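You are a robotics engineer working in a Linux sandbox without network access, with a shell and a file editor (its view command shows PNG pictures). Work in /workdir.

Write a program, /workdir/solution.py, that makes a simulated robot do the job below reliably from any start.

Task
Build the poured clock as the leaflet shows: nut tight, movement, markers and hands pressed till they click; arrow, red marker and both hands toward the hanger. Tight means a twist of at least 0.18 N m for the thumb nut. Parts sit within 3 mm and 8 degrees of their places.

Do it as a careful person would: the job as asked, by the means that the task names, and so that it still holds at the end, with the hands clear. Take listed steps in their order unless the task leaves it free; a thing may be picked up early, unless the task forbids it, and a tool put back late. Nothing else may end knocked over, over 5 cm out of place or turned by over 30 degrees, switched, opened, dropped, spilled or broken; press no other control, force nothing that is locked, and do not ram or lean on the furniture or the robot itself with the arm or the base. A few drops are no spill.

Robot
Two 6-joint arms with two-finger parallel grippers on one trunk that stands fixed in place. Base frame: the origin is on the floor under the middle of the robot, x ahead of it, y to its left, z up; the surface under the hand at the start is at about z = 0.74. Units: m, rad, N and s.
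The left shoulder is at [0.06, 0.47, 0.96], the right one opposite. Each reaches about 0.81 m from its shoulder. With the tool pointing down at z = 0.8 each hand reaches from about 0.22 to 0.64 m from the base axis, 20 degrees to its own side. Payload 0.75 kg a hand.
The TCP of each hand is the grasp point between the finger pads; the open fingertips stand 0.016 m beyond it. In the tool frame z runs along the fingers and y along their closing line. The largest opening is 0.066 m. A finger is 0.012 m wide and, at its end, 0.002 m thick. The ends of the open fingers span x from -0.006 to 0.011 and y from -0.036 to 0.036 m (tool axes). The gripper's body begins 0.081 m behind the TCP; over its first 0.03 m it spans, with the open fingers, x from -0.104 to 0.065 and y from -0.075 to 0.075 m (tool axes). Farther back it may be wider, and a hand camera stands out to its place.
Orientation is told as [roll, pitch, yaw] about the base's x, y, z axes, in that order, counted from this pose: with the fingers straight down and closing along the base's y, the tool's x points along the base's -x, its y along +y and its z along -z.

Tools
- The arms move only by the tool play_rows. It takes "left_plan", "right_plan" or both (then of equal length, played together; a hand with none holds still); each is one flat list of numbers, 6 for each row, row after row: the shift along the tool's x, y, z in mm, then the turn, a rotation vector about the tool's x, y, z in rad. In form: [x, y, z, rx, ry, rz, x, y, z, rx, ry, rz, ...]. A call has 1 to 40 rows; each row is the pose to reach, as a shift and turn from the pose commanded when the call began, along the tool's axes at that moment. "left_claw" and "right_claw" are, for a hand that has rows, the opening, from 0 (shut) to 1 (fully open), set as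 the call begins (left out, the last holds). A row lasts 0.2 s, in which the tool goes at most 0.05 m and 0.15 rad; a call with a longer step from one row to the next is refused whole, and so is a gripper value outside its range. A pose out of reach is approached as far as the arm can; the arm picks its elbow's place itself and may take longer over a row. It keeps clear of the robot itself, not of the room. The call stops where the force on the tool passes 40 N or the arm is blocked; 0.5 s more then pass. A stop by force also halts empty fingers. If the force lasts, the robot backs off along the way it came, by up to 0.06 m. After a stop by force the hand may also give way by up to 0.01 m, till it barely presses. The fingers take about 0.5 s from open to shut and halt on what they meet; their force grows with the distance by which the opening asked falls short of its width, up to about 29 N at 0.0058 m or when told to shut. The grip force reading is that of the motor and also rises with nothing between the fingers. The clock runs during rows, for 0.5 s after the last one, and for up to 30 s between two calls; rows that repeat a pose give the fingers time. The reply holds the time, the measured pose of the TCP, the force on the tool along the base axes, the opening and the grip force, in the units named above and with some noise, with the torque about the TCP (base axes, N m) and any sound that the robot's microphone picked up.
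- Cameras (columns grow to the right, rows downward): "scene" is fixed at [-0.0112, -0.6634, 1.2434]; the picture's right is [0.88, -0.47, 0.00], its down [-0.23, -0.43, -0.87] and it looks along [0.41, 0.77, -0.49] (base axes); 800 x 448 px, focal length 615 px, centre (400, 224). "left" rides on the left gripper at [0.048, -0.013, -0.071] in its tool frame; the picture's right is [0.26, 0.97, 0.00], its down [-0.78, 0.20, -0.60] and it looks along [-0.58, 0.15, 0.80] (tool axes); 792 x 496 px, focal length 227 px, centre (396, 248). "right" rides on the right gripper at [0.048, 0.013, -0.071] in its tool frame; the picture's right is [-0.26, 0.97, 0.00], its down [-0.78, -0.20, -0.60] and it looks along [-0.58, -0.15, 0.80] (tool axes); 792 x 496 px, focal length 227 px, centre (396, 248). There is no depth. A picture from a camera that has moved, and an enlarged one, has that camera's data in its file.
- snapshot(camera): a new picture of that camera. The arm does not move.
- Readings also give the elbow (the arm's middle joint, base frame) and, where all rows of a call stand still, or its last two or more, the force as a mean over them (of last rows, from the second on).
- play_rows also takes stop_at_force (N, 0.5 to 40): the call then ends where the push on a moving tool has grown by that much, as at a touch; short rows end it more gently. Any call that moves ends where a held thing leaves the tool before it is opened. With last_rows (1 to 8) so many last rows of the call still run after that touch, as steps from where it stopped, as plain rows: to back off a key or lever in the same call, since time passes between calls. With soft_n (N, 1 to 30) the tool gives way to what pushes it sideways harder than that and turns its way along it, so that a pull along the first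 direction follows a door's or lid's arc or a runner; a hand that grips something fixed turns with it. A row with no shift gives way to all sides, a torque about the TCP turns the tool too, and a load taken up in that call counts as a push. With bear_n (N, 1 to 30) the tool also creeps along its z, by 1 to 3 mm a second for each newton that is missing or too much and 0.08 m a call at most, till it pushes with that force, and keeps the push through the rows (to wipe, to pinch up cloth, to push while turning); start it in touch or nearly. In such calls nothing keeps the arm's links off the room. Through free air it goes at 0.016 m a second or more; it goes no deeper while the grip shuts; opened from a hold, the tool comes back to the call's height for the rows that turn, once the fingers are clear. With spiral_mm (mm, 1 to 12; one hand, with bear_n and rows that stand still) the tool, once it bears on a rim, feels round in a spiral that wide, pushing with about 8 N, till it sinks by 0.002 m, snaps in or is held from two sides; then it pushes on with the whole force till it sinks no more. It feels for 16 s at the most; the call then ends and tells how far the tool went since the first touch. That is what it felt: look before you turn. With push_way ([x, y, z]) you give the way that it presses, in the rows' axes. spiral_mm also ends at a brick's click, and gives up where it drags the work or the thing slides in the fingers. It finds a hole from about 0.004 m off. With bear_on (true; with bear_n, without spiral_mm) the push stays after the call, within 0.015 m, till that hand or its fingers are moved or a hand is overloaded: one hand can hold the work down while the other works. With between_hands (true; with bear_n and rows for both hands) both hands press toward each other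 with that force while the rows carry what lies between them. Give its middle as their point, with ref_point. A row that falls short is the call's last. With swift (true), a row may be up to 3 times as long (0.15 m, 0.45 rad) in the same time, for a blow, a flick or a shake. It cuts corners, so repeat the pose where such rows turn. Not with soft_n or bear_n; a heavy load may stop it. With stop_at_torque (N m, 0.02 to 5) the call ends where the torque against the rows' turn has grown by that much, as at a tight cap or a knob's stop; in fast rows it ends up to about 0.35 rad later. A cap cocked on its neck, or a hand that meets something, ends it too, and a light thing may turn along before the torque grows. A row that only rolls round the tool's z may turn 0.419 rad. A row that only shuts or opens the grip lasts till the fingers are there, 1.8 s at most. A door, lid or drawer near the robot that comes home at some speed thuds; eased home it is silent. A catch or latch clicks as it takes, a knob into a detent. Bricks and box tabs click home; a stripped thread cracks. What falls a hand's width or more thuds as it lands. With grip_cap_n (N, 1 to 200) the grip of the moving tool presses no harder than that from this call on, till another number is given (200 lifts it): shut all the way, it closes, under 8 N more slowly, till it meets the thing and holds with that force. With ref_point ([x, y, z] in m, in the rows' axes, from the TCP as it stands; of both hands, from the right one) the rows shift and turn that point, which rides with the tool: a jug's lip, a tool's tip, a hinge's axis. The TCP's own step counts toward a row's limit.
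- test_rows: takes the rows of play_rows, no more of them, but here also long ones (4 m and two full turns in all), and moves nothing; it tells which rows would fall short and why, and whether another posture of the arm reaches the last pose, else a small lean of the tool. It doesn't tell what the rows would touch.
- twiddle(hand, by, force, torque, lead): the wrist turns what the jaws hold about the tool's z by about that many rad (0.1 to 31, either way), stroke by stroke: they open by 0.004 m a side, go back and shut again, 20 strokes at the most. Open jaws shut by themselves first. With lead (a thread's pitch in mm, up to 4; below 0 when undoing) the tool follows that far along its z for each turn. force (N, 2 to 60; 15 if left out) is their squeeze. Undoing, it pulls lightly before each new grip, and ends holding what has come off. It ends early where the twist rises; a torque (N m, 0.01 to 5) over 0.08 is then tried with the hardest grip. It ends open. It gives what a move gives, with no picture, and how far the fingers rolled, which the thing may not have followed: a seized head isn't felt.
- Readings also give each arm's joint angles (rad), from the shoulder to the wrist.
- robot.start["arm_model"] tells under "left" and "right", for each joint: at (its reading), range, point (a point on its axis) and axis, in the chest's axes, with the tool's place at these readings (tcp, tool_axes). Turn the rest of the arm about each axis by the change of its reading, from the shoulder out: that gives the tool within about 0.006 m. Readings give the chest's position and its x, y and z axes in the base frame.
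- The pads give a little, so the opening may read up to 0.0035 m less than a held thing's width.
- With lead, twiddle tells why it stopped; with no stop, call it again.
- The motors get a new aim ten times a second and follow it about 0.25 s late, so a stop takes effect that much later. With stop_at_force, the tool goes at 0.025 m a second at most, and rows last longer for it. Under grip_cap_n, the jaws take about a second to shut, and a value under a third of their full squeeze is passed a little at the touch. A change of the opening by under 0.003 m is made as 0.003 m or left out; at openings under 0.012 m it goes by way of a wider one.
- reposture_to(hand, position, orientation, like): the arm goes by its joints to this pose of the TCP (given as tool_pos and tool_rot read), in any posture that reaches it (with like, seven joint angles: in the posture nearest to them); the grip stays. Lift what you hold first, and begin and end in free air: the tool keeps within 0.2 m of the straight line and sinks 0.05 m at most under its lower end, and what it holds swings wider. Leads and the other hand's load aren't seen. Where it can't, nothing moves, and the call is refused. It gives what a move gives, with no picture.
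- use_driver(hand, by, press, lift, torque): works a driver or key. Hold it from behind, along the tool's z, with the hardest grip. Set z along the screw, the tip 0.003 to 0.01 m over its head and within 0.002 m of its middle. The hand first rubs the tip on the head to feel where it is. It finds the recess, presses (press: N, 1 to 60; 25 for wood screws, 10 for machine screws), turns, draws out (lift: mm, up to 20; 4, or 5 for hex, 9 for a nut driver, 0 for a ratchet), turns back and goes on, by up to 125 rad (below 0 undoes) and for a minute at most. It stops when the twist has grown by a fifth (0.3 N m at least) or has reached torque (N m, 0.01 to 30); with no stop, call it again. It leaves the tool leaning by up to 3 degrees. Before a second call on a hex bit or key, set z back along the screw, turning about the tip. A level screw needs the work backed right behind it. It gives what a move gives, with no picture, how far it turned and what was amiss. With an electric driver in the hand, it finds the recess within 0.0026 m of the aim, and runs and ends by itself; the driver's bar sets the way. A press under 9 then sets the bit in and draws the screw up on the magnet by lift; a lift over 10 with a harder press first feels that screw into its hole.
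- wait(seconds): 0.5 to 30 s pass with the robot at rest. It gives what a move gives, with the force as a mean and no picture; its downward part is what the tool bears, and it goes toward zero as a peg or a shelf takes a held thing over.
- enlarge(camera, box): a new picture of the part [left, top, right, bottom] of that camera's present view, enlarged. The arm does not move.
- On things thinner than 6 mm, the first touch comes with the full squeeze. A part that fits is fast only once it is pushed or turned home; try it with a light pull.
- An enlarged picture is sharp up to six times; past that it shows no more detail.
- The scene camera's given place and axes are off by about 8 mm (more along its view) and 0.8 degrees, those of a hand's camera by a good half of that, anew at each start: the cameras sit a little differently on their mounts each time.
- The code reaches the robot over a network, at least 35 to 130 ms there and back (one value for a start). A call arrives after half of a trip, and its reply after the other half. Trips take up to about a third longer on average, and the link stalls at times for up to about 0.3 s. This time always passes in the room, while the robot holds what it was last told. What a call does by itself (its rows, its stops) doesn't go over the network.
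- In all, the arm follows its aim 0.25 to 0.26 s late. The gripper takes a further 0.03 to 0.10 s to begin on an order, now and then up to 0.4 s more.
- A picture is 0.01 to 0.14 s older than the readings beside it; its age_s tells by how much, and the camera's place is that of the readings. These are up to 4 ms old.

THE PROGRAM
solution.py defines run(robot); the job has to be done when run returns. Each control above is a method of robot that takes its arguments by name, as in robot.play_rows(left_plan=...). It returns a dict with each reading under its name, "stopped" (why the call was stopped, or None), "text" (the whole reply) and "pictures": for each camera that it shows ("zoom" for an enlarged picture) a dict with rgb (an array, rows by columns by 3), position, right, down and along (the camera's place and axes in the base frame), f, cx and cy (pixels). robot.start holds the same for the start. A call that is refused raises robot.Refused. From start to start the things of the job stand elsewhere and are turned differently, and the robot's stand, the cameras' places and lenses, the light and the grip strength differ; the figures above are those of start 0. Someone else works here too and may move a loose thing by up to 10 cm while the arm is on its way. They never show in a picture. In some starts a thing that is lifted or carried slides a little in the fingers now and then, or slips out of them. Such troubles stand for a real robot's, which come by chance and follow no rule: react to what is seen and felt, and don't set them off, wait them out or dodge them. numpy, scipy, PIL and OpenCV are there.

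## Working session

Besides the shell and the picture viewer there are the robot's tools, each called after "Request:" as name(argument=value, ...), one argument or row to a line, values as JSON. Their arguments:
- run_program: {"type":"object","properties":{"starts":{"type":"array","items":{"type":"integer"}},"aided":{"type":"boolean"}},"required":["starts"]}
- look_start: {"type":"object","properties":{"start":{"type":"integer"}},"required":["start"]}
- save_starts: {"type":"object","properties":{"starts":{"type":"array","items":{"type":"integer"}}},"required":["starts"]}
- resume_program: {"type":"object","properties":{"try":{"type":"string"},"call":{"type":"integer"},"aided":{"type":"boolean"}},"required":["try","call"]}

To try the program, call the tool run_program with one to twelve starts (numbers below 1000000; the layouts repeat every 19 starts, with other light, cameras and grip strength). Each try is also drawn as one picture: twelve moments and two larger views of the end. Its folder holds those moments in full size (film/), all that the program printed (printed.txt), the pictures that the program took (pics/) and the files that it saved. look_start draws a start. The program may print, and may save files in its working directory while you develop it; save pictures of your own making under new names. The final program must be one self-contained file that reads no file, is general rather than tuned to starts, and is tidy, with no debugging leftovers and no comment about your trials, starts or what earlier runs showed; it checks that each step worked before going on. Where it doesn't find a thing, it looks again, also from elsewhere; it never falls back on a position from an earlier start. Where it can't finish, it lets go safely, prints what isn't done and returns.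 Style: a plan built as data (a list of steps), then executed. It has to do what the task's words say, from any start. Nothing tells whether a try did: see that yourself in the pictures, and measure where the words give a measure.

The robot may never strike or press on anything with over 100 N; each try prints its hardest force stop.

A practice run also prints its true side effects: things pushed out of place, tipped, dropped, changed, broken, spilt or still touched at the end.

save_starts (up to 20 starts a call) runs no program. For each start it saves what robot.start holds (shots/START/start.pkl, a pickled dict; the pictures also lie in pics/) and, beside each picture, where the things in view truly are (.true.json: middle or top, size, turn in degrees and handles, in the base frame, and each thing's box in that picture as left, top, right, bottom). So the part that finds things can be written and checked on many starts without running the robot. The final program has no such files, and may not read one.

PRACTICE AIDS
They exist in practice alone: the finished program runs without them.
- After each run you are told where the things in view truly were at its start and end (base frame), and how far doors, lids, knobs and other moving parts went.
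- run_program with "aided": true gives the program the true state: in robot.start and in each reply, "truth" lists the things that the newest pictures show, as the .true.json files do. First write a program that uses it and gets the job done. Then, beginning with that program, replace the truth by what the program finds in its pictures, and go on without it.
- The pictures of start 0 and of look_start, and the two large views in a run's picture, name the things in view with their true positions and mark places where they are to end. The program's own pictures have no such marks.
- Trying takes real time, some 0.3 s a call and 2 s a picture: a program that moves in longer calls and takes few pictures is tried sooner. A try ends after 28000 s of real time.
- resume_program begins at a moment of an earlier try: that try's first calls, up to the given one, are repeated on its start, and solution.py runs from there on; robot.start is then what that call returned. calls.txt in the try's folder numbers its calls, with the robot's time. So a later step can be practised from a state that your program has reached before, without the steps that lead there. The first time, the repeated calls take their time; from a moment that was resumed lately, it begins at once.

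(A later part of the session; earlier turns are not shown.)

Request:
resume_program(
  try="024_start0",
  call=229,
)

```text
start 0: the program ran to its end; ended at 351 s after 71 calls; force stops 0; side effects: clock mark3 is still touched; picture: runs/026_start0/film.png
truly, at the start (base frame, m): clock case middle [0.391, 0.11, 0.753], turned -78.0 degrees; poured dial middle [0.447, 0.381, 0.792], turned -81.0 degrees; rubber washer middle [0.442, -0.126, 0.754], turned 89.0 degrees; clock movement middle [0.291, 0.356, 0.771], turned -81.0 degrees; thumb nut middle [0.496, -0.149, 0.748], turned -31.0 degrees; twelve marker middle [0.285, -0.224, 0.75], turned 89.0 degrees; hour marker middle [0.334, -0.277, 0.75], turned 89.0 degrees; hour marker middle [0.287, -0.12, 0.75], turned 89.0 degrees; quarter marker middle [0.336, -0.173, 0.75], turned 89.0 degrees; hour marker middle [0.385, -0.226, 0.75], turned 89.0 degrees; hour marker middle [0.284, -0.276, 0.75], turned 89.0 degrees; quarter marker middle [0.387, -0.122, 0.75], turned 89.0 degrees; hour marker middle [0.286, -0.172, 0.75], turned 89.0 degrees; hour marker middle [0.335, -0.225, 0.75], turned 89.0 degrees; quarter marker middle [0.384, -0.278, 0.75], turned 89.0 degrees; hour marker middle [0.337, -0.121, 0.75], turned 89.0 degrees
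truly, at the end (base frame, m): clock case middle [0.362, 0.076, 0.753], turned -64.0 degrees; poured dial middle [0.341, 0.065, 0.77], turned -64.0 degrees; rubber washer middle [0.341, 0.066, 0.774], turned 95.0 degrees; clock movement middle [0.337, 0.063, 0.775], turned -64.0 degrees; thumb nut middle [0.341, 0.065, 0.78], turned -63.0 degrees; twelve marker middle [0.285, -0.224, 0.75], turned 89.0 degrees; hour marker middle [0.334, -0.277, 0.75], turned 89.0 degrees; hour marker middle [0.287, -0.12, 0.75], turned 89.0 degrees; quarter marker middle [0.287, 0.131, 0.818], turned 94.0 degrees; hour marker middle [0.385, -0.226, 0.75], turned 89.0 degrees; hour marker middle [0.284, -0.276, 0.75], turned 89.0 degrees; quarter marker middle [0.387, -0.122, 0.75], turned 89.0 degrees; hour marker middle [0.286, -0.172, 0.75], turned 89.0 degrees; hour marker middle [0.335, -0.225, 0.75], turned 89.0 degrees; quarter marker middle [0.384, -0.278, 0.75], turned 89.0 degrees; hour marker middle [0.337, -0.121, 0.75], turned 89.0 degrees
  5.5   7.    8.6   5.5  -0.7   7.2   6.2]]
[250 307s] row dt 0.78 std [0.5 0.8 5.5 3.  4.8 3.8]
[[ -3.9  -4.3  -4.4  -3.3  -3.6  -3.4  -3.9  -3.6  -3.   -2.8]
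 [ -6.3  -5.7  -5.8  -7.2  -6.4  -5.6  -6.5  -6.4  -7.   -4.7]
 [  1.9   1.3   0.2   9.3   8.2   6.4   8.5  -5.5  -4.4   1.8]
 [ -2.8   2.9  -4.6  -2.3  -1.8   2.3   3.1   0.4  -0.2  -6.4]
 [ -7.2  -2.9  -0.6 -11.9  -6.6  -7.9  -8.7   4.3  -1.7  -4. ]
 [  0.3  -6.    1.7  -3.6  -2.5  -8.8  -9.2  -4.8  -4.1   1.7]]
[260 315s] tiny dt 0.76 std [0.2 0.3 2.6 1.  2.4 0.8]
[[-3.2 -3.  -2.9 -2.7 -2.7 -2.6 -2.8 -2.8 -2.7 -2.3]
 [-4.8 -5.  -3.6 -3.8 -3.6 -4.1 -4.4 -4.4 -4.  -4. ]
 [ 2.3  2.7  1.3  1.7  1.8  3.1  2.4  2.4  1.5 -5.6]
 [-3.9 -3.9 -3.9 -3.9 -2.3 -2.2 -1.4 -1.3 -1.3 -1.6]
 [-1.1 -1.2 -1.2 -1.3 -1.5 -2.3  1.   1.   1.5  5.6]
 [ 0.1  0.3  0.6  0.8  1.7  1.8 -0.4 -0.3 -0.1  0.9]]
[270 322s] zero dt 0.75 std [0.1 0.4 0.6 0.1 0.2 0.2]
[[-2.3 -2.2 -2.2 -2.2 -2.2 -1.9 -1.9 -1.9 -1.8 -1.8]
 [-4.  -3.5 -3.4 -2.9 -2.9 -2.7 -2.6 -2.6 -2.1 -2. ]
 [-5.6 -6.5 -6.4 -7.3 -7.3 -7.8 -7.7 -7.7 -8.5 -8.4]
 [-1.6 -1.7 -1.7 -1.8 -1.8 -1.9 -1.9 -1.9 -1.9 -1.9]
 [ 5.6  6.1  5.8  6.3  6.3  6.5  6.2  6.2  6.7  6.4]
 [ 0.9  1.1  1.1  1.2  1.2  1.5  1.5  1.5  1.6  1.6]]
[280 336s] row x4 dt 1.35 std [0.3 0.5 1.1 2.5 3.2 3.1]
[[ -2.   -1.5  -1.8  -1.7  -1.   -1.3  -1.3  -0.8  -1.1  -1.3]
 [ -1.1  -0.9  -1.4  -0.1  -2.   -1.2  -1.3  -1.5  -1.8  -1.1]
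 [-10.   -1.2   0.3  -1.7   2.3  -0.4  -0.    0.4   0.5  -0.4]
 [  5.8  -1.6   5.3   1.3   2.8  -1.2   2.    7.8   2.6   3.2]
 [  8.4  -3.9   1.4   1.1  -3.8  -4.6   2.3  -1.3  -5.4   3.6]
 [  3.2   7.9  -1.1   5.5   0.3   6.1  -2.5  -0.5   5.    2.5]]
[290 343s] stopforce dt 0.77 std [0.2 0.5 3.  2.  3.6 2.7]
[[ -1.6  -1.5  -0.3  -0.7  -1.   -0.7  -0.5  -0.7  -0.4  -0.9]
 [ -0.5  -0.9  -1.3  -0.9  -1.2  -0.9  -1.5  -0.1  -1.6  -0.4]
 [  0.3   1.6   5.7   6.    4.4   3.8   4.3   1.6  -2.1  -2.1]
 [  1.    1.9  -0.8   1.1   2.2   3.3   2.4  -3.1   1.2   3.2]
 [ -5.7 -11.2  -9.4  -9.   -5.7  -8.3  -8.9  -9.7   1.5  -4.7]
 [ -6.9  -5.6  -2.4  -4.5  -7.9  -8.7  -7.4  -2.   -5.9  -9.8]]
[300 351s] reposture dt 0.76 std [0.2 0.6 2.  3.5 3.9 4.4]
[[-0.9 -0.4 -0.8 -0.4 -0.9 -0.9 -0.7 -1.  -0.7 -0.8]
 [-0.3  1.  -1.2 -0.3  0.1  0.2  0.5  0.6 -0.1 -0.5]
 [-2.  -4.8  0.7 -0.6 -0.6 -1.7 -1.1  0.6  3.6  4.2]
 [ 7.   6.2  3.  -1.   8.1  2.8 -2.   6.3  7.2  5.3]
 [ 2.   0.6  4.4  5.  -3.4 -2.   3.  -4.2 -4.9 -4.3]
 [-1.7 -0.1  4.3  8.5  3.9  8.2 10.9 -3.9  1.1  5.5]]
[300 351s] end; real 155 s
```

```bash
cd /workdir && cut -c1-200 runs/026_start0/printed.txt
```

```text
[240 299s] reposture dt 0.76 std [0.5 0.7 1.2 2.3 1.  2.7]
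[[ -7.   -6.4  -6.1  -5.3  -5.   -4.2  -4.9  -5.1  -4.4  -4.8]
 [ -8.   -7.1  -7.5  -7.8  -7.   -6.8  -6.5  -5.6  -6.1  -7.5]
 [-14.2  -4.   -2.3  -1.7  -2.6  -1.9  -2.3  -3.   -1.7   1.1]
 [  4.1   3.9   2.5   1.3   1.   -0.4   0.7   7.6   0.6   1.6]
 [  6.7   2.9  -0.1  -2.   -2.4  -2.5  -1.1  -0.7  -2.    0.2]
 [  1.3   3.2   3.8   5.5   7.    8.6   5.5  -0.7   7.2   6.2]]
[250 307s] row dt 0.78 std [0.5 0.8 5.5 3.  4.8 3.8]
[[ -3.9  -4.3  -4.4  -3.3  -3.6  -3.4  -3.9  -3.6  -3.   -2.8]
 [ -6.3  -5.7  -5.8  -7.2  -6.4  -5.6  -6.5  -6.4  -7.   -4.7]
 [  1.9   1.3   0.2   9.3   8.2   6.4   8.5  -5.5  -4.4   1.8]
 [ -2.8   2.9  -4.6  -2.3  -1.8   2.3   3.1   0.4  -0.2  -6.4]
 [ -7.2  -2.9  -0.6 -11.9  -6.6  -7.9  -8.7   4.3  -1.7  -4. ]
 [  0.3  -6.    1.7  -3.6  -2.5  -8.8  -9.2  -4.8  -4.1   1.7]]
[260 315s] tiny dt 0.76 std [0.2 0.3 2.6 1.  2.4 0.8]
[[-3.2 -3.  -2.9 -2.7 -2.7 -2.6 -2.8 -2.8 -2.7 -2.3]
 [-4.8 -5.  -3.6 -3.8 -3.6 -4.1 -4.4 -4.4 -4.  -4. ]
 [ 2.3  2.7  1.3  1.7  1.8  3.1  2.4  2.4  1.5 -5.6]
 [-3.9 -3.9 -3.9 -3.9 -2.3 -2.2 -1.4 -1.3 -1.3 -1.6]
 [-1.1 -1.2 -1.2 -1.3 -1.5 -2.3  1.   1.   1.5  5.6]
 [ 0.1  0.3  0.6  0.8  1.7  1.8 -0.4 -0.3 -0.1  0.9]]
[270 322s] zero dt 0.75 std [0.1 0.4 0.6 0.1 0.2 0.2]
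[[-2.3 -2.2 -2.2 -2.2 -2.2 -1.9 -1.9 -1.9 -1.8 -1.8]
 [-4.  -3.5 -3.4 -2.9 -2.9 -2.7 -2.6 -2.6 -2.1 -2. ]
 [-5.6 -6.5 -6.4 -7.3 -7.3 -7.8 -7.7 -7.7 -8.5 -8.4]
 [-1.6 -1.7 -1.7 -1.8 -1.8 -1.9 -1.9 -1.9 -1.9 -1.9]
 [ 5.6  6.1  5.8  6.3  6.3  6.5  6.2  6.2  6.7  6.4]
 [ 0.9  1.1  1.1  1.2  1.2  1.5  1.5  1.5  1.6  1.6]]
[280 336s] row x4 dt 1.35 std [0.3 0.5 1.1 2.5 3.2 3.1]
[[ -2.   -1.5  -1.8  -1.7  -1.   -1.3  -1.3  -0.8  -1.1  -1.3]
 [ -1.1  -0.9  -1.4  -0.1  -2.   -1.2  -1.3  -1.5  -1.8  -1.1]
 [-10.   -1.2   0.3  -1.7   2.3  -0.4  -0.    0.4   0.5  -0.4]
 [  5.8  -1.6   5.3   1.3   2.8  -1.2   2.    7.8   2.6   3.2]
 [  8.4  -3.9   1.4   1.1  -3.8  -4.6   2.3  -1.3  -5.4   3.6]
 [  3.2   7.9  -1.1   5.5   0.3   6.1  -2.5  -0.5   5.    2.5]]
[290 343s] stopforce dt 0.77 std [0.2 0.5 3.  2.  3.6 2.7]
[[ -1.6  -1.5  -0.3  -0.7  -1.   -0.7  -0.5  -0.7  -0.4  -0.9]
 [ -0.5  -0.9  -1.3  -0.9  -1.2  -0.9  -1.5  -0.1  -1.6  -0.4]
 [  0.3   1.6   5.7   6.    4.4   3.8   4.3   1.6  -2.1  -2.1]
 [  1.    1.9  -0.8   1.1   2.2   3.3   2.4  -3.1   1.2   3.2]
 [ -5.7 -11.2  -9.4  -9.   -5.7  -8.3  -8.9  -9.7   1.5  -4.7]
 [ -6.9  -5.6  -2.4  -4.5  -7.9  -8.7  -7.4  -2.   -5.9  -9.8]]
[300 351s] reposture dt 0.76 std [0.2 0.6 2.  3.5 3.9 4.4]
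[[-0.9 -0.4 -0.8 -0.4 -0.9 -0.9 -0.7 -1.  -0.7 -0.8]
 [-0.3  1.  -1.2 -0.3  0.1  0.2  0.5  0.6 -0.1 -0.5]
 [-2.  -4.8  0.7 -0.6 -0.6 -1.7 -1.1  0.6  3.6  4.2]
 [ 7.   6.2  3.  -1.   8.1  2.8 -2.   6.3  7.2  5.3]
 [ 2.   0.6  4.4  5.  -3.4 -2.   3.  -4.2 -4.9 -4.3]
 [-1.7 -0.1  4.3  8.5  3.9  8.2 10.9 -3.9  1.1  5.5]]
[300 351s] end; real 155 s
```

```bash
cd /workdir && ls -la . src dev && wc -l src/*.py dev/*.py && cat build.sh
```

```text
.:
total 176
drwxr-xr-x  9 agent agent  4096 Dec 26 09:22 .
drwxr-xr-x 22 root  root   4096 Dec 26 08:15 ..
drwxr-xr-x  2 agent agent  4096 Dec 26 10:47 __pycache__
-rw-r--r--  1 agent agent   540 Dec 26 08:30 an1.py
-rw-r--r--  1 agent agent  1419 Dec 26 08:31 an2.py
-rw-r--r--  1 agent agent  2951 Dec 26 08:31 an3.py
-rw-r--r--  1 agent agent  1706 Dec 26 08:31 an4.py
-rw-r--r--  1 agent agent   513 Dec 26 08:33 an5.py
-rw-r--r--  1 agent agent  4222 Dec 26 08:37 an6.py
-rw-r--r--  1 agent agent  1614 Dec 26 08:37 an6b.py
-rw-r--r--  1 agent agent   412 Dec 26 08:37 an6c.py
-rw-r--r--  1 agent agent  1221 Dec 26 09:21 an7.py
-rwxr-xr-x  1 agent agent   294 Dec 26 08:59 build.sh
drwxr-xr-x  2 agent agent  4096 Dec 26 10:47 dev
-rw-r--r--  1 agent agent   558 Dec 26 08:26 mont.py
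drwxr-xr-x  2 agent agent  4096 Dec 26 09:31 pics
drwxr-xr-x 29 agent agent  4096 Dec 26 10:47 runs
drwxr-xr-x 21 agent agent  4096 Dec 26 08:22 shots
-rw-r--r--  1 agent agent 72791 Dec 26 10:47 solution.py
drwxr-xr-x  2 agent agent  4096 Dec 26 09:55 src
drwxr-xr-x  3 agent agent  4096 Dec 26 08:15 start0
-rw-r--r--  1 agent agent  1074 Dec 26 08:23 survey.py
-rw-r--r--  1 agent agent  1219 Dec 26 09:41 t1.py
-rw-r--r--  1 agent agent  1101 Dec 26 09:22 t2.py

dev:
total 116
drwxr-xr-x 2 agent agent 4096 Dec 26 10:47 .
drwxr-xr-x 9 agent agent 4096 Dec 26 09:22 ..
-rw-r--r-- 1 agent agent 3296 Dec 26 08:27 base.py
-rw-r--r-- 1 agent agent 1572 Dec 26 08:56 dims.py
-rw-r--r-- 1 agent agent 1101 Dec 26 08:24 e1.py
-rw-r--r-- 1 agent agent 1324 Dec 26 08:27 e2.py
-rw-r--r-- 1 agent agent  861 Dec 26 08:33 e3.py
-rw-r--r-- 1 agent agent 1966 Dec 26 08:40 e4.py
-rw-r--r-- 1 agent agent  774 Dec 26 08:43 e5.py
-rw-r--r-- 1 agent agent 1256 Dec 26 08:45 e6.py
-rw-r--r-- 1 agent agent 3469 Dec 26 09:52 harness.py
-rw-r--r-- 1 agent agent 1100 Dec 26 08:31 off.py
-rw-r--r-- 1 agent agent 1154 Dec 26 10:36 t1.py
-rw-r--r-- 1 agent agent 1684 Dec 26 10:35 t2.py
-rw-r--r-- 1 agent agent  825 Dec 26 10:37 t3.py
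-rw-r--r-- 1 agent agent 1834 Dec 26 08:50 viz.py
-rw-r--r-- 1 agent agent 1062 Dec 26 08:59 x1.py
-rw-r--r-- 1 agent agent 1173 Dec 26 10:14 x10.py
-rw-r--r-- 1 agent agent 1641 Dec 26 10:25 x11.py
-rw-r--r-- 1 agent agent  935 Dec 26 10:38 x12.py
-rw-r--r-- 1 agent agent 1096 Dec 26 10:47 x13.py
-rw-r--r-- 1 agent agent 2900 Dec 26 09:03 x2.py
-rw-r--r-- 1 agent agent 1132 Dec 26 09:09 x3.py
-rw-r--r-- 1 agent agent 1963 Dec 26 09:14 x4.py
-rw-r--r-- 1 agent agent 1646 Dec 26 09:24 x5.py
-rw-r--r-- 1 agent agent 1268 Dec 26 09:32 x6.py
-rw-r--r-- 1 agent agent 1985 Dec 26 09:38 x7.py
-rw-r--r-- 1 agent agent 1189 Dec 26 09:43 x8.py
-rw-r--r-- 1 agent agent 1257 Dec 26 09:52 x9.py

src:
total 92
drwxr-xr-x 2 agent agent  4096 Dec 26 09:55 .
drwxr-xr-x 9 agent agent  4096 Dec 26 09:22 ..
-rw-r--r-- 1 agent agent  2390 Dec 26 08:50 a_geom.py
-rw-r--r-- 1 agent agent 14696 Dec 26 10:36 c_view.py
-rw-r--r-- 1 agent agent  9484 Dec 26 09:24 d1_dial.py
-rw-r--r-- 1 agent agent  7314 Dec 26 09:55 d2_things.py
-rw-r--r-- 1 agent agent 17004 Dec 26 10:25 e_arm.py
-rw-r--r-- 1 agent agent  4858 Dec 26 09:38 f_cell.py
-rw-r--r-- 1 agent agent  4654 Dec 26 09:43 g_steps.py
-rw-r--r-- 1 agent agent  7826 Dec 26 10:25 h_parts.py
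   107 src/a_geom.py
   305 src/c_view.py
   177 src/d1_dial.py
   148 src/d2_things.py
   325 src/e_arm.py
   119 src/f_cell.py
   101 src/g_steps.py
   167 src/h_parts.py
    72 dev/base.py
    22 dev/dims.py
    19 dev/e1.py
    24 dev/e2.py
    18 dev/e3.py
    35 dev/e4.py
    15 dev/e5.py
    20 dev/e6.py
    68 dev/harness.py
    22 dev/off.py
    16 dev/t1.py
    30 dev/t2.py
    14 dev/t3.py
    31 dev/viz.py
    17 dev/x1.py
    16 dev/x10.py
    21 dev/x11.py
    12 dev/x12.py
    14 dev/x13.py
    41 dev/x2.py
    16 dev/x3.py
    24 dev/x4.py
    26 dev/x5.py
    17 dev/x6.py
    26 dev/x7.py
    15 dev/x8.py
    17 dev/x9.py
  2117 total
#!/bin/bash
# ./build.sh            -> final solution.py
# ./build.sh dev/x.py   -> solution.py with harness + experiment
cd /workdir
if [ -z "$1" ]; then cat src/*.py > solution.py; else cat src/*.py dev/harness.py "$@" > solution.py; fi
python3 -m py_compile solution.py && wc -l solution.py
```

```bash
cd /workdir && cat src/a_geom.py src/e_arm.py
```

```text
"""Builds the poured clock with two soft arms, guided by the cameras on the hands."""
import cv2
import numpy as np
from scipy.spatial.transform import Rotation

MM = 0.001
DEG = np.pi / 180
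UP = np.array([0.0, 0.0, 1.0])
TOOL_DOWN = np.diag([-1.0, 1.0, -1.0])


class Trouble(Exception):
    """Something did not go as it should; the step may be tried again."""


# ---------------------------------------------------------------- geometry

def turn(vector):
    return cv2.Rodrigues(np.asarray(vector, float))[0]


def turn_z(angle):
    return turn([0.0, 0.0, angle])


def turn_of(matrix):
    return Rotation.from_matrix(matrix).as_rotvec()


def frame(rotation=np.eye(3), place=(0.0, 0.0, 0.0)):
    pose = np.eye(4)
    pose[:3, :3], pose[:3, 3] = rotation, place
    return pose


def inverse(pose):
    return frame(pose[:3, :3].T, -pose[:3, :3].T @ pose[:3, 3])


def apply(pose, points):
    return np.asarray(points) @ pose[:3, :3].T + pose[:3, 3]


def shifted(pose, shift):
    return frame(pose[:3, :3], pose[:3, 3] + shift)


def raised(pose, height):
    return shifted(pose, height * UP)


def nudged(pose, step):
    """The pose after a shift and a turn about its own origin, both along the outer axes."""
    return frame(turn(step[3:]) @ pose[:3, :3], pose[:3, 3] + step[:3])


def gap(pose, goal):
    """The step that nudges pose into goal."""
    return np.r_[goal[:3, 3] - pose[:3, 3], turn_of(goal[:3, :3] @ pose[:3, :3].T)]


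def heading(pose):
    return np.arctan2(pose[1, 0], pose[0, 0])


def tilt(pose):
    return np.arccos(np.clip(pose[2, 2], -1, 1))


def level(place, angle=0.0):
    return frame(turn_z(angle), place)


def levelled(pose, height):
    return level([pose[0, 3], pose[1, 3], height], heading(pose))


def wrap(angle):
    return (angle + np.pi) % (2 * np.pi) - np.pi


def bearing(vector):
    return np.arctan2(vector[1], vector[0])


def way(angle):
    return np.array([np.cos(angle), np.sin(angle), 0.0])


def length(vector):
    return np.linalg.norm(vector, axis=-1)


def cross_matrix(v):
    return np.array([[0, -v[2], v[1]], [v[2], 0, -v[0]], [-v[1], v[0], 0]])


def lever(offset):
    """Maps a shift and turn at one point to the shift and turn at a point offset from it."""
    matrix = np.eye(6)
    matrix[:3, 3:] = -cross_matrix(offset)
    return matrix


def in_axes(rotation):
    return np.kron(np.eye(2), rotation)


# ---------------------------------------------------------------- the arms

MOVING = [0, 1, 3, 4, 5, 6]
FINE = [1, 3, 4, 5]


class Chain:
    """The kinematics that the robot states for one arm."""

    def __init__(self, model, chest):
        self.zero = np.array(model["at"])[MOVING]
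        self.limits = np.array(model["range"])[MOVING]
        self.points = apply(chest, np.array(model["point"])[MOVING])
        axes = np.array(model["axis"])[MOVING] @ chest[:3, :3].T
        self.axes = axes / length(axes)[:, None]
        self.end = chest @ frame(Rotation.from_matrix(np.array(model["tool_axes"]).T).as_matrix(), model["tcp"])

    def forward(self, joints):
        """The tool's pose and its rates of change with the joints."""
        pose, axes, points = np.eye(4), [], []
        for axis, point, angle in zip(self.axes, self.points, joints - self.zero):
            axes.append(pose[:3, :3] @ axis)
            points.append(pose[:3, :3] @ point + pose[:3, 3])
            rotation = turn(axis * angle)
            pose = pose @ frame(rotation, point - rotation @ point)
        pose = pose @ self.end
        return pose, np.hstack([np.cross(axes, pose[:3, 3] - np.array(points)), axes]).T

    def solve(self, goal, joints):
        """Joint angles near the given ones that bring the tool to goal, and whether they do."""
        joints = joints.copy()
        for _ in range(40):
            pose, rates = self.forward(joints)
            miss = gap(pose, goal)
            if np.abs(miss).max() < 1e-5:
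                return joints, True
            step = np.linalg.solve(rates.T @ rates + 1e-5 * np.eye(6), rates.T @ miss)
            joints += step * min(1.0, 0.4 / np.abs(step).max())
            joints[2] = max(joints[2], 0.05)
        return joints, False


def read_pose(reply, side):
    rotation = Rotation.from_euler("xyz", reply[side + "_tool_rot"]).as_matrix() @ TOOL_DOWN
    return frame(rotation, reply[side + "_tool_pos"])


def picture_pose(picture):
    axes = np.array([picture["right"], picture["down"], picture["along"]]).T
    return frame(Rotation.from_matrix(axes).as_matrix(), picture["position"])


class Arm:
    """One arm: its self-calibration, its friction model and its moves, all in true room coordinates."""

    FULL_OPENING = 0.066
    STIFFNESS = np.array([43, 265, 227, 10.4, 37, 10.4])
    # Half the width of the band in which friction holds each joint still.
    BAND = np.array([4.5, 12, 10, 2.2, 2, 4]) * 0.001
    # Spread of the unknowns: joint offsets, shift of the arm, play between flange and fingers.
    ERROR_SPREAD = np.array([0.02] * 3 + [0.07] * 3 + [0.008] * 3 + [0.0007] * 3 + [0.005] * 3)

    def __init__(self, robot, side, link):
        start = robot.start
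        self.side, self.link = side, link
        self.chain = Chain(start["arm_model"][side], frame(np.array(start["chest axes"]).T, start["chest position"]))
        self.shoulder = self.chain.points[1]
        self.errors = np.zeros(15)
        self.sightings = []
        self.take_reading(start)
        self.mount = inverse(read_pose(start, side)) @ picture_pose(start["pictures"][side])
        self.nominal_mount = self.mount
        self.focal = start["pictures"][side]["f"]
        self.picture_size = np.array(start["pictures"][side]["rgb"].shape[1::-1])
        self.command = None
        self.droop = np.array([0, 0.042, 0.035, 0, 0, 0])
        self.wander = np.zeros(6)

    def take_reading(self, reply):
        self.joints = self.chain.solve(read_pose(reply, self.side), np.array(reply[self.side + "_joint angles"])[MOVING])[0]
        self.opening = reply[self.side + "_width"]
        self.twist = reply[self.side + "_ft_torque"][2]

    # ----- true kinematics

    def tool_at(self, joints):
        pose = self.chain.forward(joints + self.errors[:6])[0]
        return shifted(pose, self.errors[6:9]) @ nudged(np.eye(4), self.errors[9:])

    @property
    def tool(self):
        return self.tool_at(self.joints)

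    def joints_for(self, tool, near):
        flange = shifted(tool @ inverse(nudged(np.eye(4), self.errors[9:])), -self.errors[6:9])
        joints, solved = self.chain.solve(flange, near + self.errors[:6])
        return joints - self.errors[:6], solved

    def posture(self, tool):
        """Joint angles for a tool pose with the elbow up, or None if it is out of comfortable reach."""
        wrist = tool[:3, 3] - 0.2 * tool[:3, 2] - self.shoulder
        if not 0.17 < length(wrist) < 0.592:
            return None
        hand = np.sign(self.chain.axes[0, 2])
        swing = bearing(self.chain.points[4] - self.shoulder)
        seed = np.array([self.chain.zero[0] + hand * wrap(bearing(wrist) - swing), 0.4, 1.5, 0.0, 1.2, 0.0])
        seed[5] = gap(self.tool_at(seed), tool)[3:] @ self.chain.forward(seed)[1][3:, 5]
        joints, solved = self.joints_for(tool, seed)
        joints[5] = wrap(joints[5])
        inside = (joints > self.chain.limits[:, 0] + 0.15).all() and (joints < self.chain.limits[:, 1] - 0.15).all()
        return joints if solved and inside and joints[4] > 0.2 else None

    def learn(self, sighting, height, name):
        """Refines the calibration with a level thing at a known height; one name means one place."""
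        self.sightings.append((name, height, sighting.view.joints, sighting.local, sighting.information))
        places = {label: levelled(self.tool_at(joints) @ self.mount @ local, z) for label, z, joints, local, _ in self.sightings}
        names, places = list(places), list(places.values())
        for _ in range(4):
            size = 15 + 3 * len(names)
            normal = np.diag(np.r_[self.ERROR_SPREAD ** -2.0, np.ones(size - 15)])
            pull = np.r_[-self.errors / self.ERROR_SPREAD ** 2, np.zeros(size - 15)]
            for label, _, joints, local, information in self.sightings:
                k = names.index(label)
                flange, joint_rates = self.chain.forward(joints + self.errors[:6])
                tool = self.tool_at(joints)
                camera = tool @ self.mount
                pose = camera @ local
                from_tool = lever(pose[:3, 3] - tool[:3, 3])
                rates = np.zeros((6, size))
                rates[:, :15] = np.hstack([from_tool @ joint_rates, np.eye(6)[:, :3], from_tool @ in_axes(flange[:3, :3])])
                rates[[0, 1, 5], 15 + 3 * k + np.arange(3)] = -1
                axes = in_axes(camera[:3, :3])
                doubt = (axes @ np.linalg.inv(information + belief([50] * 6)) @ axes.T
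                         + from_tool @ np.linalg.inv(belief([0.4, 0.4, 0.4, 0.15, 0.15, 0.15])) @ from_tool.T)
                miss = gap(pose, places[k])
                weight = np.linalg.inv(doubt)
                if len(self.sightings) > 5:
                    weight /= np.sqrt(1 + miss @ weight @ miss / 20)
                normal += rates.T @ weight @ rates
                pull += rates.T @ weight @ miss
            step = np.linalg.solve(normal, pull)
            self.errors = self.errors + step[:15]
            places = [nudged(p, np.array([x, y, 0, 0, 0, a])) for p, (x, y, a) in zip(places, step[15:].reshape(-1, 3))]

    # ----- pictures

    def look(self, at=None, radius=None):
        """A picture; given a point and a radius, one enlarged around them."""
        if at is not None:
            seen = apply(inverse(self.tool @ self.mount), at)
            half = max(radius * self.focal * length(seen) / max(seen[2], 0.02) ** 2, self.picture_size[1] / 12)
            half = half * self.picture_size / self.picture_size[1]
            if seen[2] > 0.02 and half[0] < 0.42 * self.picture_size[0]:
                middle = np.clip(seen[:2] / seen[2] * self.focal + self.picture_size / 2, half, self.picture_size - half)
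                box = [int(round(v)) for v in (*(middle - half), *(middle + half))]
                return View(self.link("enlarge", camera=self.side, box=box)["pictures"]["zoom"], self)
        return View(self.link("snapshot", camera=self.side)["pictures"][self.side], self)

    # ----- moves

    def rates_at(self, joints, point):
        """How a point of the tool shifts and turns with the joints."""
        pose, rates = self.chain.forward(joints + self.errors[:6])
        return lever(pose[:3, :3] @ point) @ rates

    def sag(self, joints):
        """By how much the command must lead each joint to bear the arm's weight."""
        return self.droop * self.rates_at(joints, [0, 0, -0.2])[2]

    def anchor(self):
        """Gives the arm an absolute command, so that the commanded pose is known again."""
        pose = self.chain.forward(self.joints + self.sag(self.joints))[0]
        self.link("reposture_to", hand=self.side, position=pose[:3, 3].tolist(),
                  orientation=Rotation.from_matrix(pose[:3, :3] @ TOOL_DOWN).as_euler("xyz").tolist())
        self.command, self.wander = pose, np.zeros(6)

    def play(self, commands, opening=None, **options):
        """Plays commanded poses as rows; after a stop the commanded pose is no longer known."""
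        for first in range(0, len(commands), 40):
            rows, start = [], self.command
            for pose in commands[first:first + 40]:
                step = in_axes(start[:3, :3].T) @ gap(start, pose)
                rows += [*(step[:3] / MM), *step[3:]]
            arguments = {self.side + "_plan": [float(v) for v in rows], **options}
            if opening is not None:
                arguments[self.side + "_claw"] = float(np.clip(opening / self.FULL_OPENING, 0, 1))
            reply = self.link("play_rows", **arguments)
            self.command = pose
            if reply["stopped"]:
                self.command = None
                break
        return reply

    def follow(self, path, opening=None, free=True, pause=0, **options):
        """Drags the joints along a path against gravity and friction; those with no way to go rest mid-band.

        The motors' aim wanders as the arm moves; in free air, where the joints end tells by how much."""
        if self.command is None:
            self.anchor()
        start, before, commands = self.joints, self.command, []
        at, side, run, wander = start.copy(), np.zeros(6), np.zeros(6), self.wander
        for joints in path:
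            moves = np.abs(joints - at) > 0.0006
            run = np.where(moves, np.abs(joints - at) + run * (np.sign(joints - at) == side), run)
            side, at = np.where(moves, np.sign(joints - at), side), np.where(moves, joints, at)
            aim = at + self.sag(at) + wander + side * self.BAND
            pose = self.chain.forward(aim)[0]
            step = gap(before, pose)
            count = int(max(length(step[:3]) / 0.049, length(step[3:]) / 0.148)) + 1
            commands += [nudged(before, step * (k + 1) / count) for k in range(count)]
            before, wander = pose, wander * np.exp(-length(step[:3]) / 0.06)
        reply = self.play(commands + [pose] * pause, opening, **options)
        if reply["stopped"]:
            raise Trouble(reply["stopped"])
        if free:
            lead = aim - self.joints - self.sag(self.joints)
            dragged = np.where((side == 0) & (np.abs(self.joints - start) > 0.0015), 0.5 * np.sign(self.joints - start), 0)
            sure = (side != 0) & ((len(path) < 3) | (run > 0.008))
            seen = np.clip(wander, lead - self.BAND, lead + self.BAND) - dragged * self.BAND * [1, 1, 1, 0, 0, 0]
            wander = wander + 0.6 * (np.where(sure, lead - side * self.BAND, seen) - wander)
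            if len(path) > 4:
                self.droop += np.where(sure & (self.droop > 0), -0.25 * np.clip(wander, -0.006, 0.006), 0)
        self.wander = wander
        return reply

    def path_through(self, goals, pace):
        """Joint angles, one set per row, along straight lines through the goals."""
        path, pose, joints = [], self.tool, self.joints
        for goal in goals:
            step = gap(pose, goal)
            end = self.posture(goal)
            roll = 0.0
            if end is not None and length(step[3:]) > 1.0:
                roll = end[5] - joints[5]
                roll *= np.sign(self.chain.forward(joints)[1][3:, 5] @ pose[:3, 2])
                step = gap(pose, goal @ frame(turn_z(-roll)))
            count = int(max(length(step[:3]) / pace, (length(step[3:]) + abs(roll)) / 0.125)) + 1
            for share in np.arange(1, count + 1) / count:
                joints, solved = self.joints_for(nudged(pose, step * share) @ frame(turn_z(roll * share)), joints)
                if not solved:
                    raise Trouble(f"the {self.side} arm does not reach that far")
                path.append(joints)
            pose = goal
        return path

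    def move(self, *goals, pace=0.04, **options):
        """Moves the tool along straight lines; pace is the longest step of a row."""
        path = self.path_through(goals, pace)
        return self.follow(path, pause=int(pace > 0.02 and len(path) > 2), **options)

    def miss(self, goal, point):
        return gap(self.tool @ frame(place=point), goal @ frame(place=point))

    def correction(self, goal, point):
        """The joint step that brings a point of the tool to its place at the goal.

        Where they can, the shoulder and the wrist do it alone: the other joints then rest mid-band and hold still."""
        rates, miss, step = self.rates_at(self.joints, point), self.miss(goal, point), np.zeros(6)
        step[FINE] = np.linalg.solve(rates[np.ix_([0, 1, 2, 5], FINE)], miss[[0, 1, 2, 5]])
        step[5] *= abs(step[5]) > 0.004
        if length((miss - rates @ step)[3:]) > 2 * DEG:
            return self.joints_for(goal, self.joints)[0] - self.joints
        return step

    def settle(self, goal, point, aside, height):
        """Corrects the pose till a point of the tool is that near to its place at the goal."""
        for _ in range(5):
            miss = self.miss(goal, point)
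            if length(miss[:2]) < aside and abs(miss[2]) < height and length(miss[3:]) < 2.5 * DEG:
                return
            self.follow([self.joints + self.correction(goal, point)])

    def line_up(self, goal, point, height, aside=0.6 * MM):
        """Hovers about that high, where lowering the shoulder alone brings a point of the tool to its place at the goal."""
        for _ in range(5):
            miss, arc = self.miss(goal, point), self.rates_at(self.joints, point)[:3, 1]
            clear = 0.6 * height < -miss[2] < height + 5 * MM
            if clear and length(miss[:3] - arc * miss[2] / arc[2]) < aside and abs(miss[5]) < 0.7 * DEG and length(miss[3:]) < 2.5 * DEG:
                return
            step = self.correction(goal, point)
            step[1] += height / arc[2]
            step[1] *= not (clear and abs(step[1]) < 0.007)
            self.follow([self.joints + step])

    def lower(self, goal, point, beyond=0.0, **options):
        """Lowers a point of the tool to its height at the goal, or beyond, by the shoulder alone."""
        drop = apply(goal, point)[2] - beyond - apply(self.tool, point)[2]
        step = np.eye(6)[1] * drop / self.rates_at(self.joints, point)[2, 1]
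        return self.follow([self.joints + step / 2, self.joints + step], free=False, **options)

    def lean(self, pose, force, point):
        """The commanded pose that makes a point of the tool push with a force while it stays at a pose."""
        joints = self.joints_for(pose, self.joints)[0]
        bend = self.rates_at(joints, point)[:3].T @ force / self.STIFFNESS
        return self.chain.forward(joints + self.sag(joints) + self.wander + bend + self.BAND * np.tanh(bend / 0.004))[0]

    def press(self, point, force, depth=0.0):
        """Presses a point of the tool straight down, with that force once it has sunk by depth, and eases off."""
        if self.command is None:
            self.anchor()
        pose = raised(self.tool, -depth)
        return self.play([self.lean(pose, -share * force * UP, point) for share in (0.25, 0.5, 0.75, 1, 1, 0.4, 0)])

    def push(self, force, point, **options):
        """Bears straight down with a point of the tool, and goes on doing so."""
        if self.command is None:
            self.anchor()
        return self.play([self.lean(self.tool, -force * UP, point)], **options)

    def roll(self, angle, pace=0.41, **options):
        """Turns the last joint alone, clockwise as the camera sees it."""
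        if self.command is None:
            self.anchor()
        count = int(abs(angle) / pace) + 1
        rows = [v for k in range(count) for v in (0.0, 0.0, 0.0, 0.0, 0.0, float(angle * (k + 1) / count))]
        reply = self.link("play_rows", **{self.side + "_plan": rows}, **options)
        self.command = None if reply["stopped"] else self.command @ frame(turn_z(angle))
        return reply

    def grip(self, opening, rows=1, **options):
        if self.command is None:
            self.anchor()
        return self.play([self.command] * rows, opening, **options)
```

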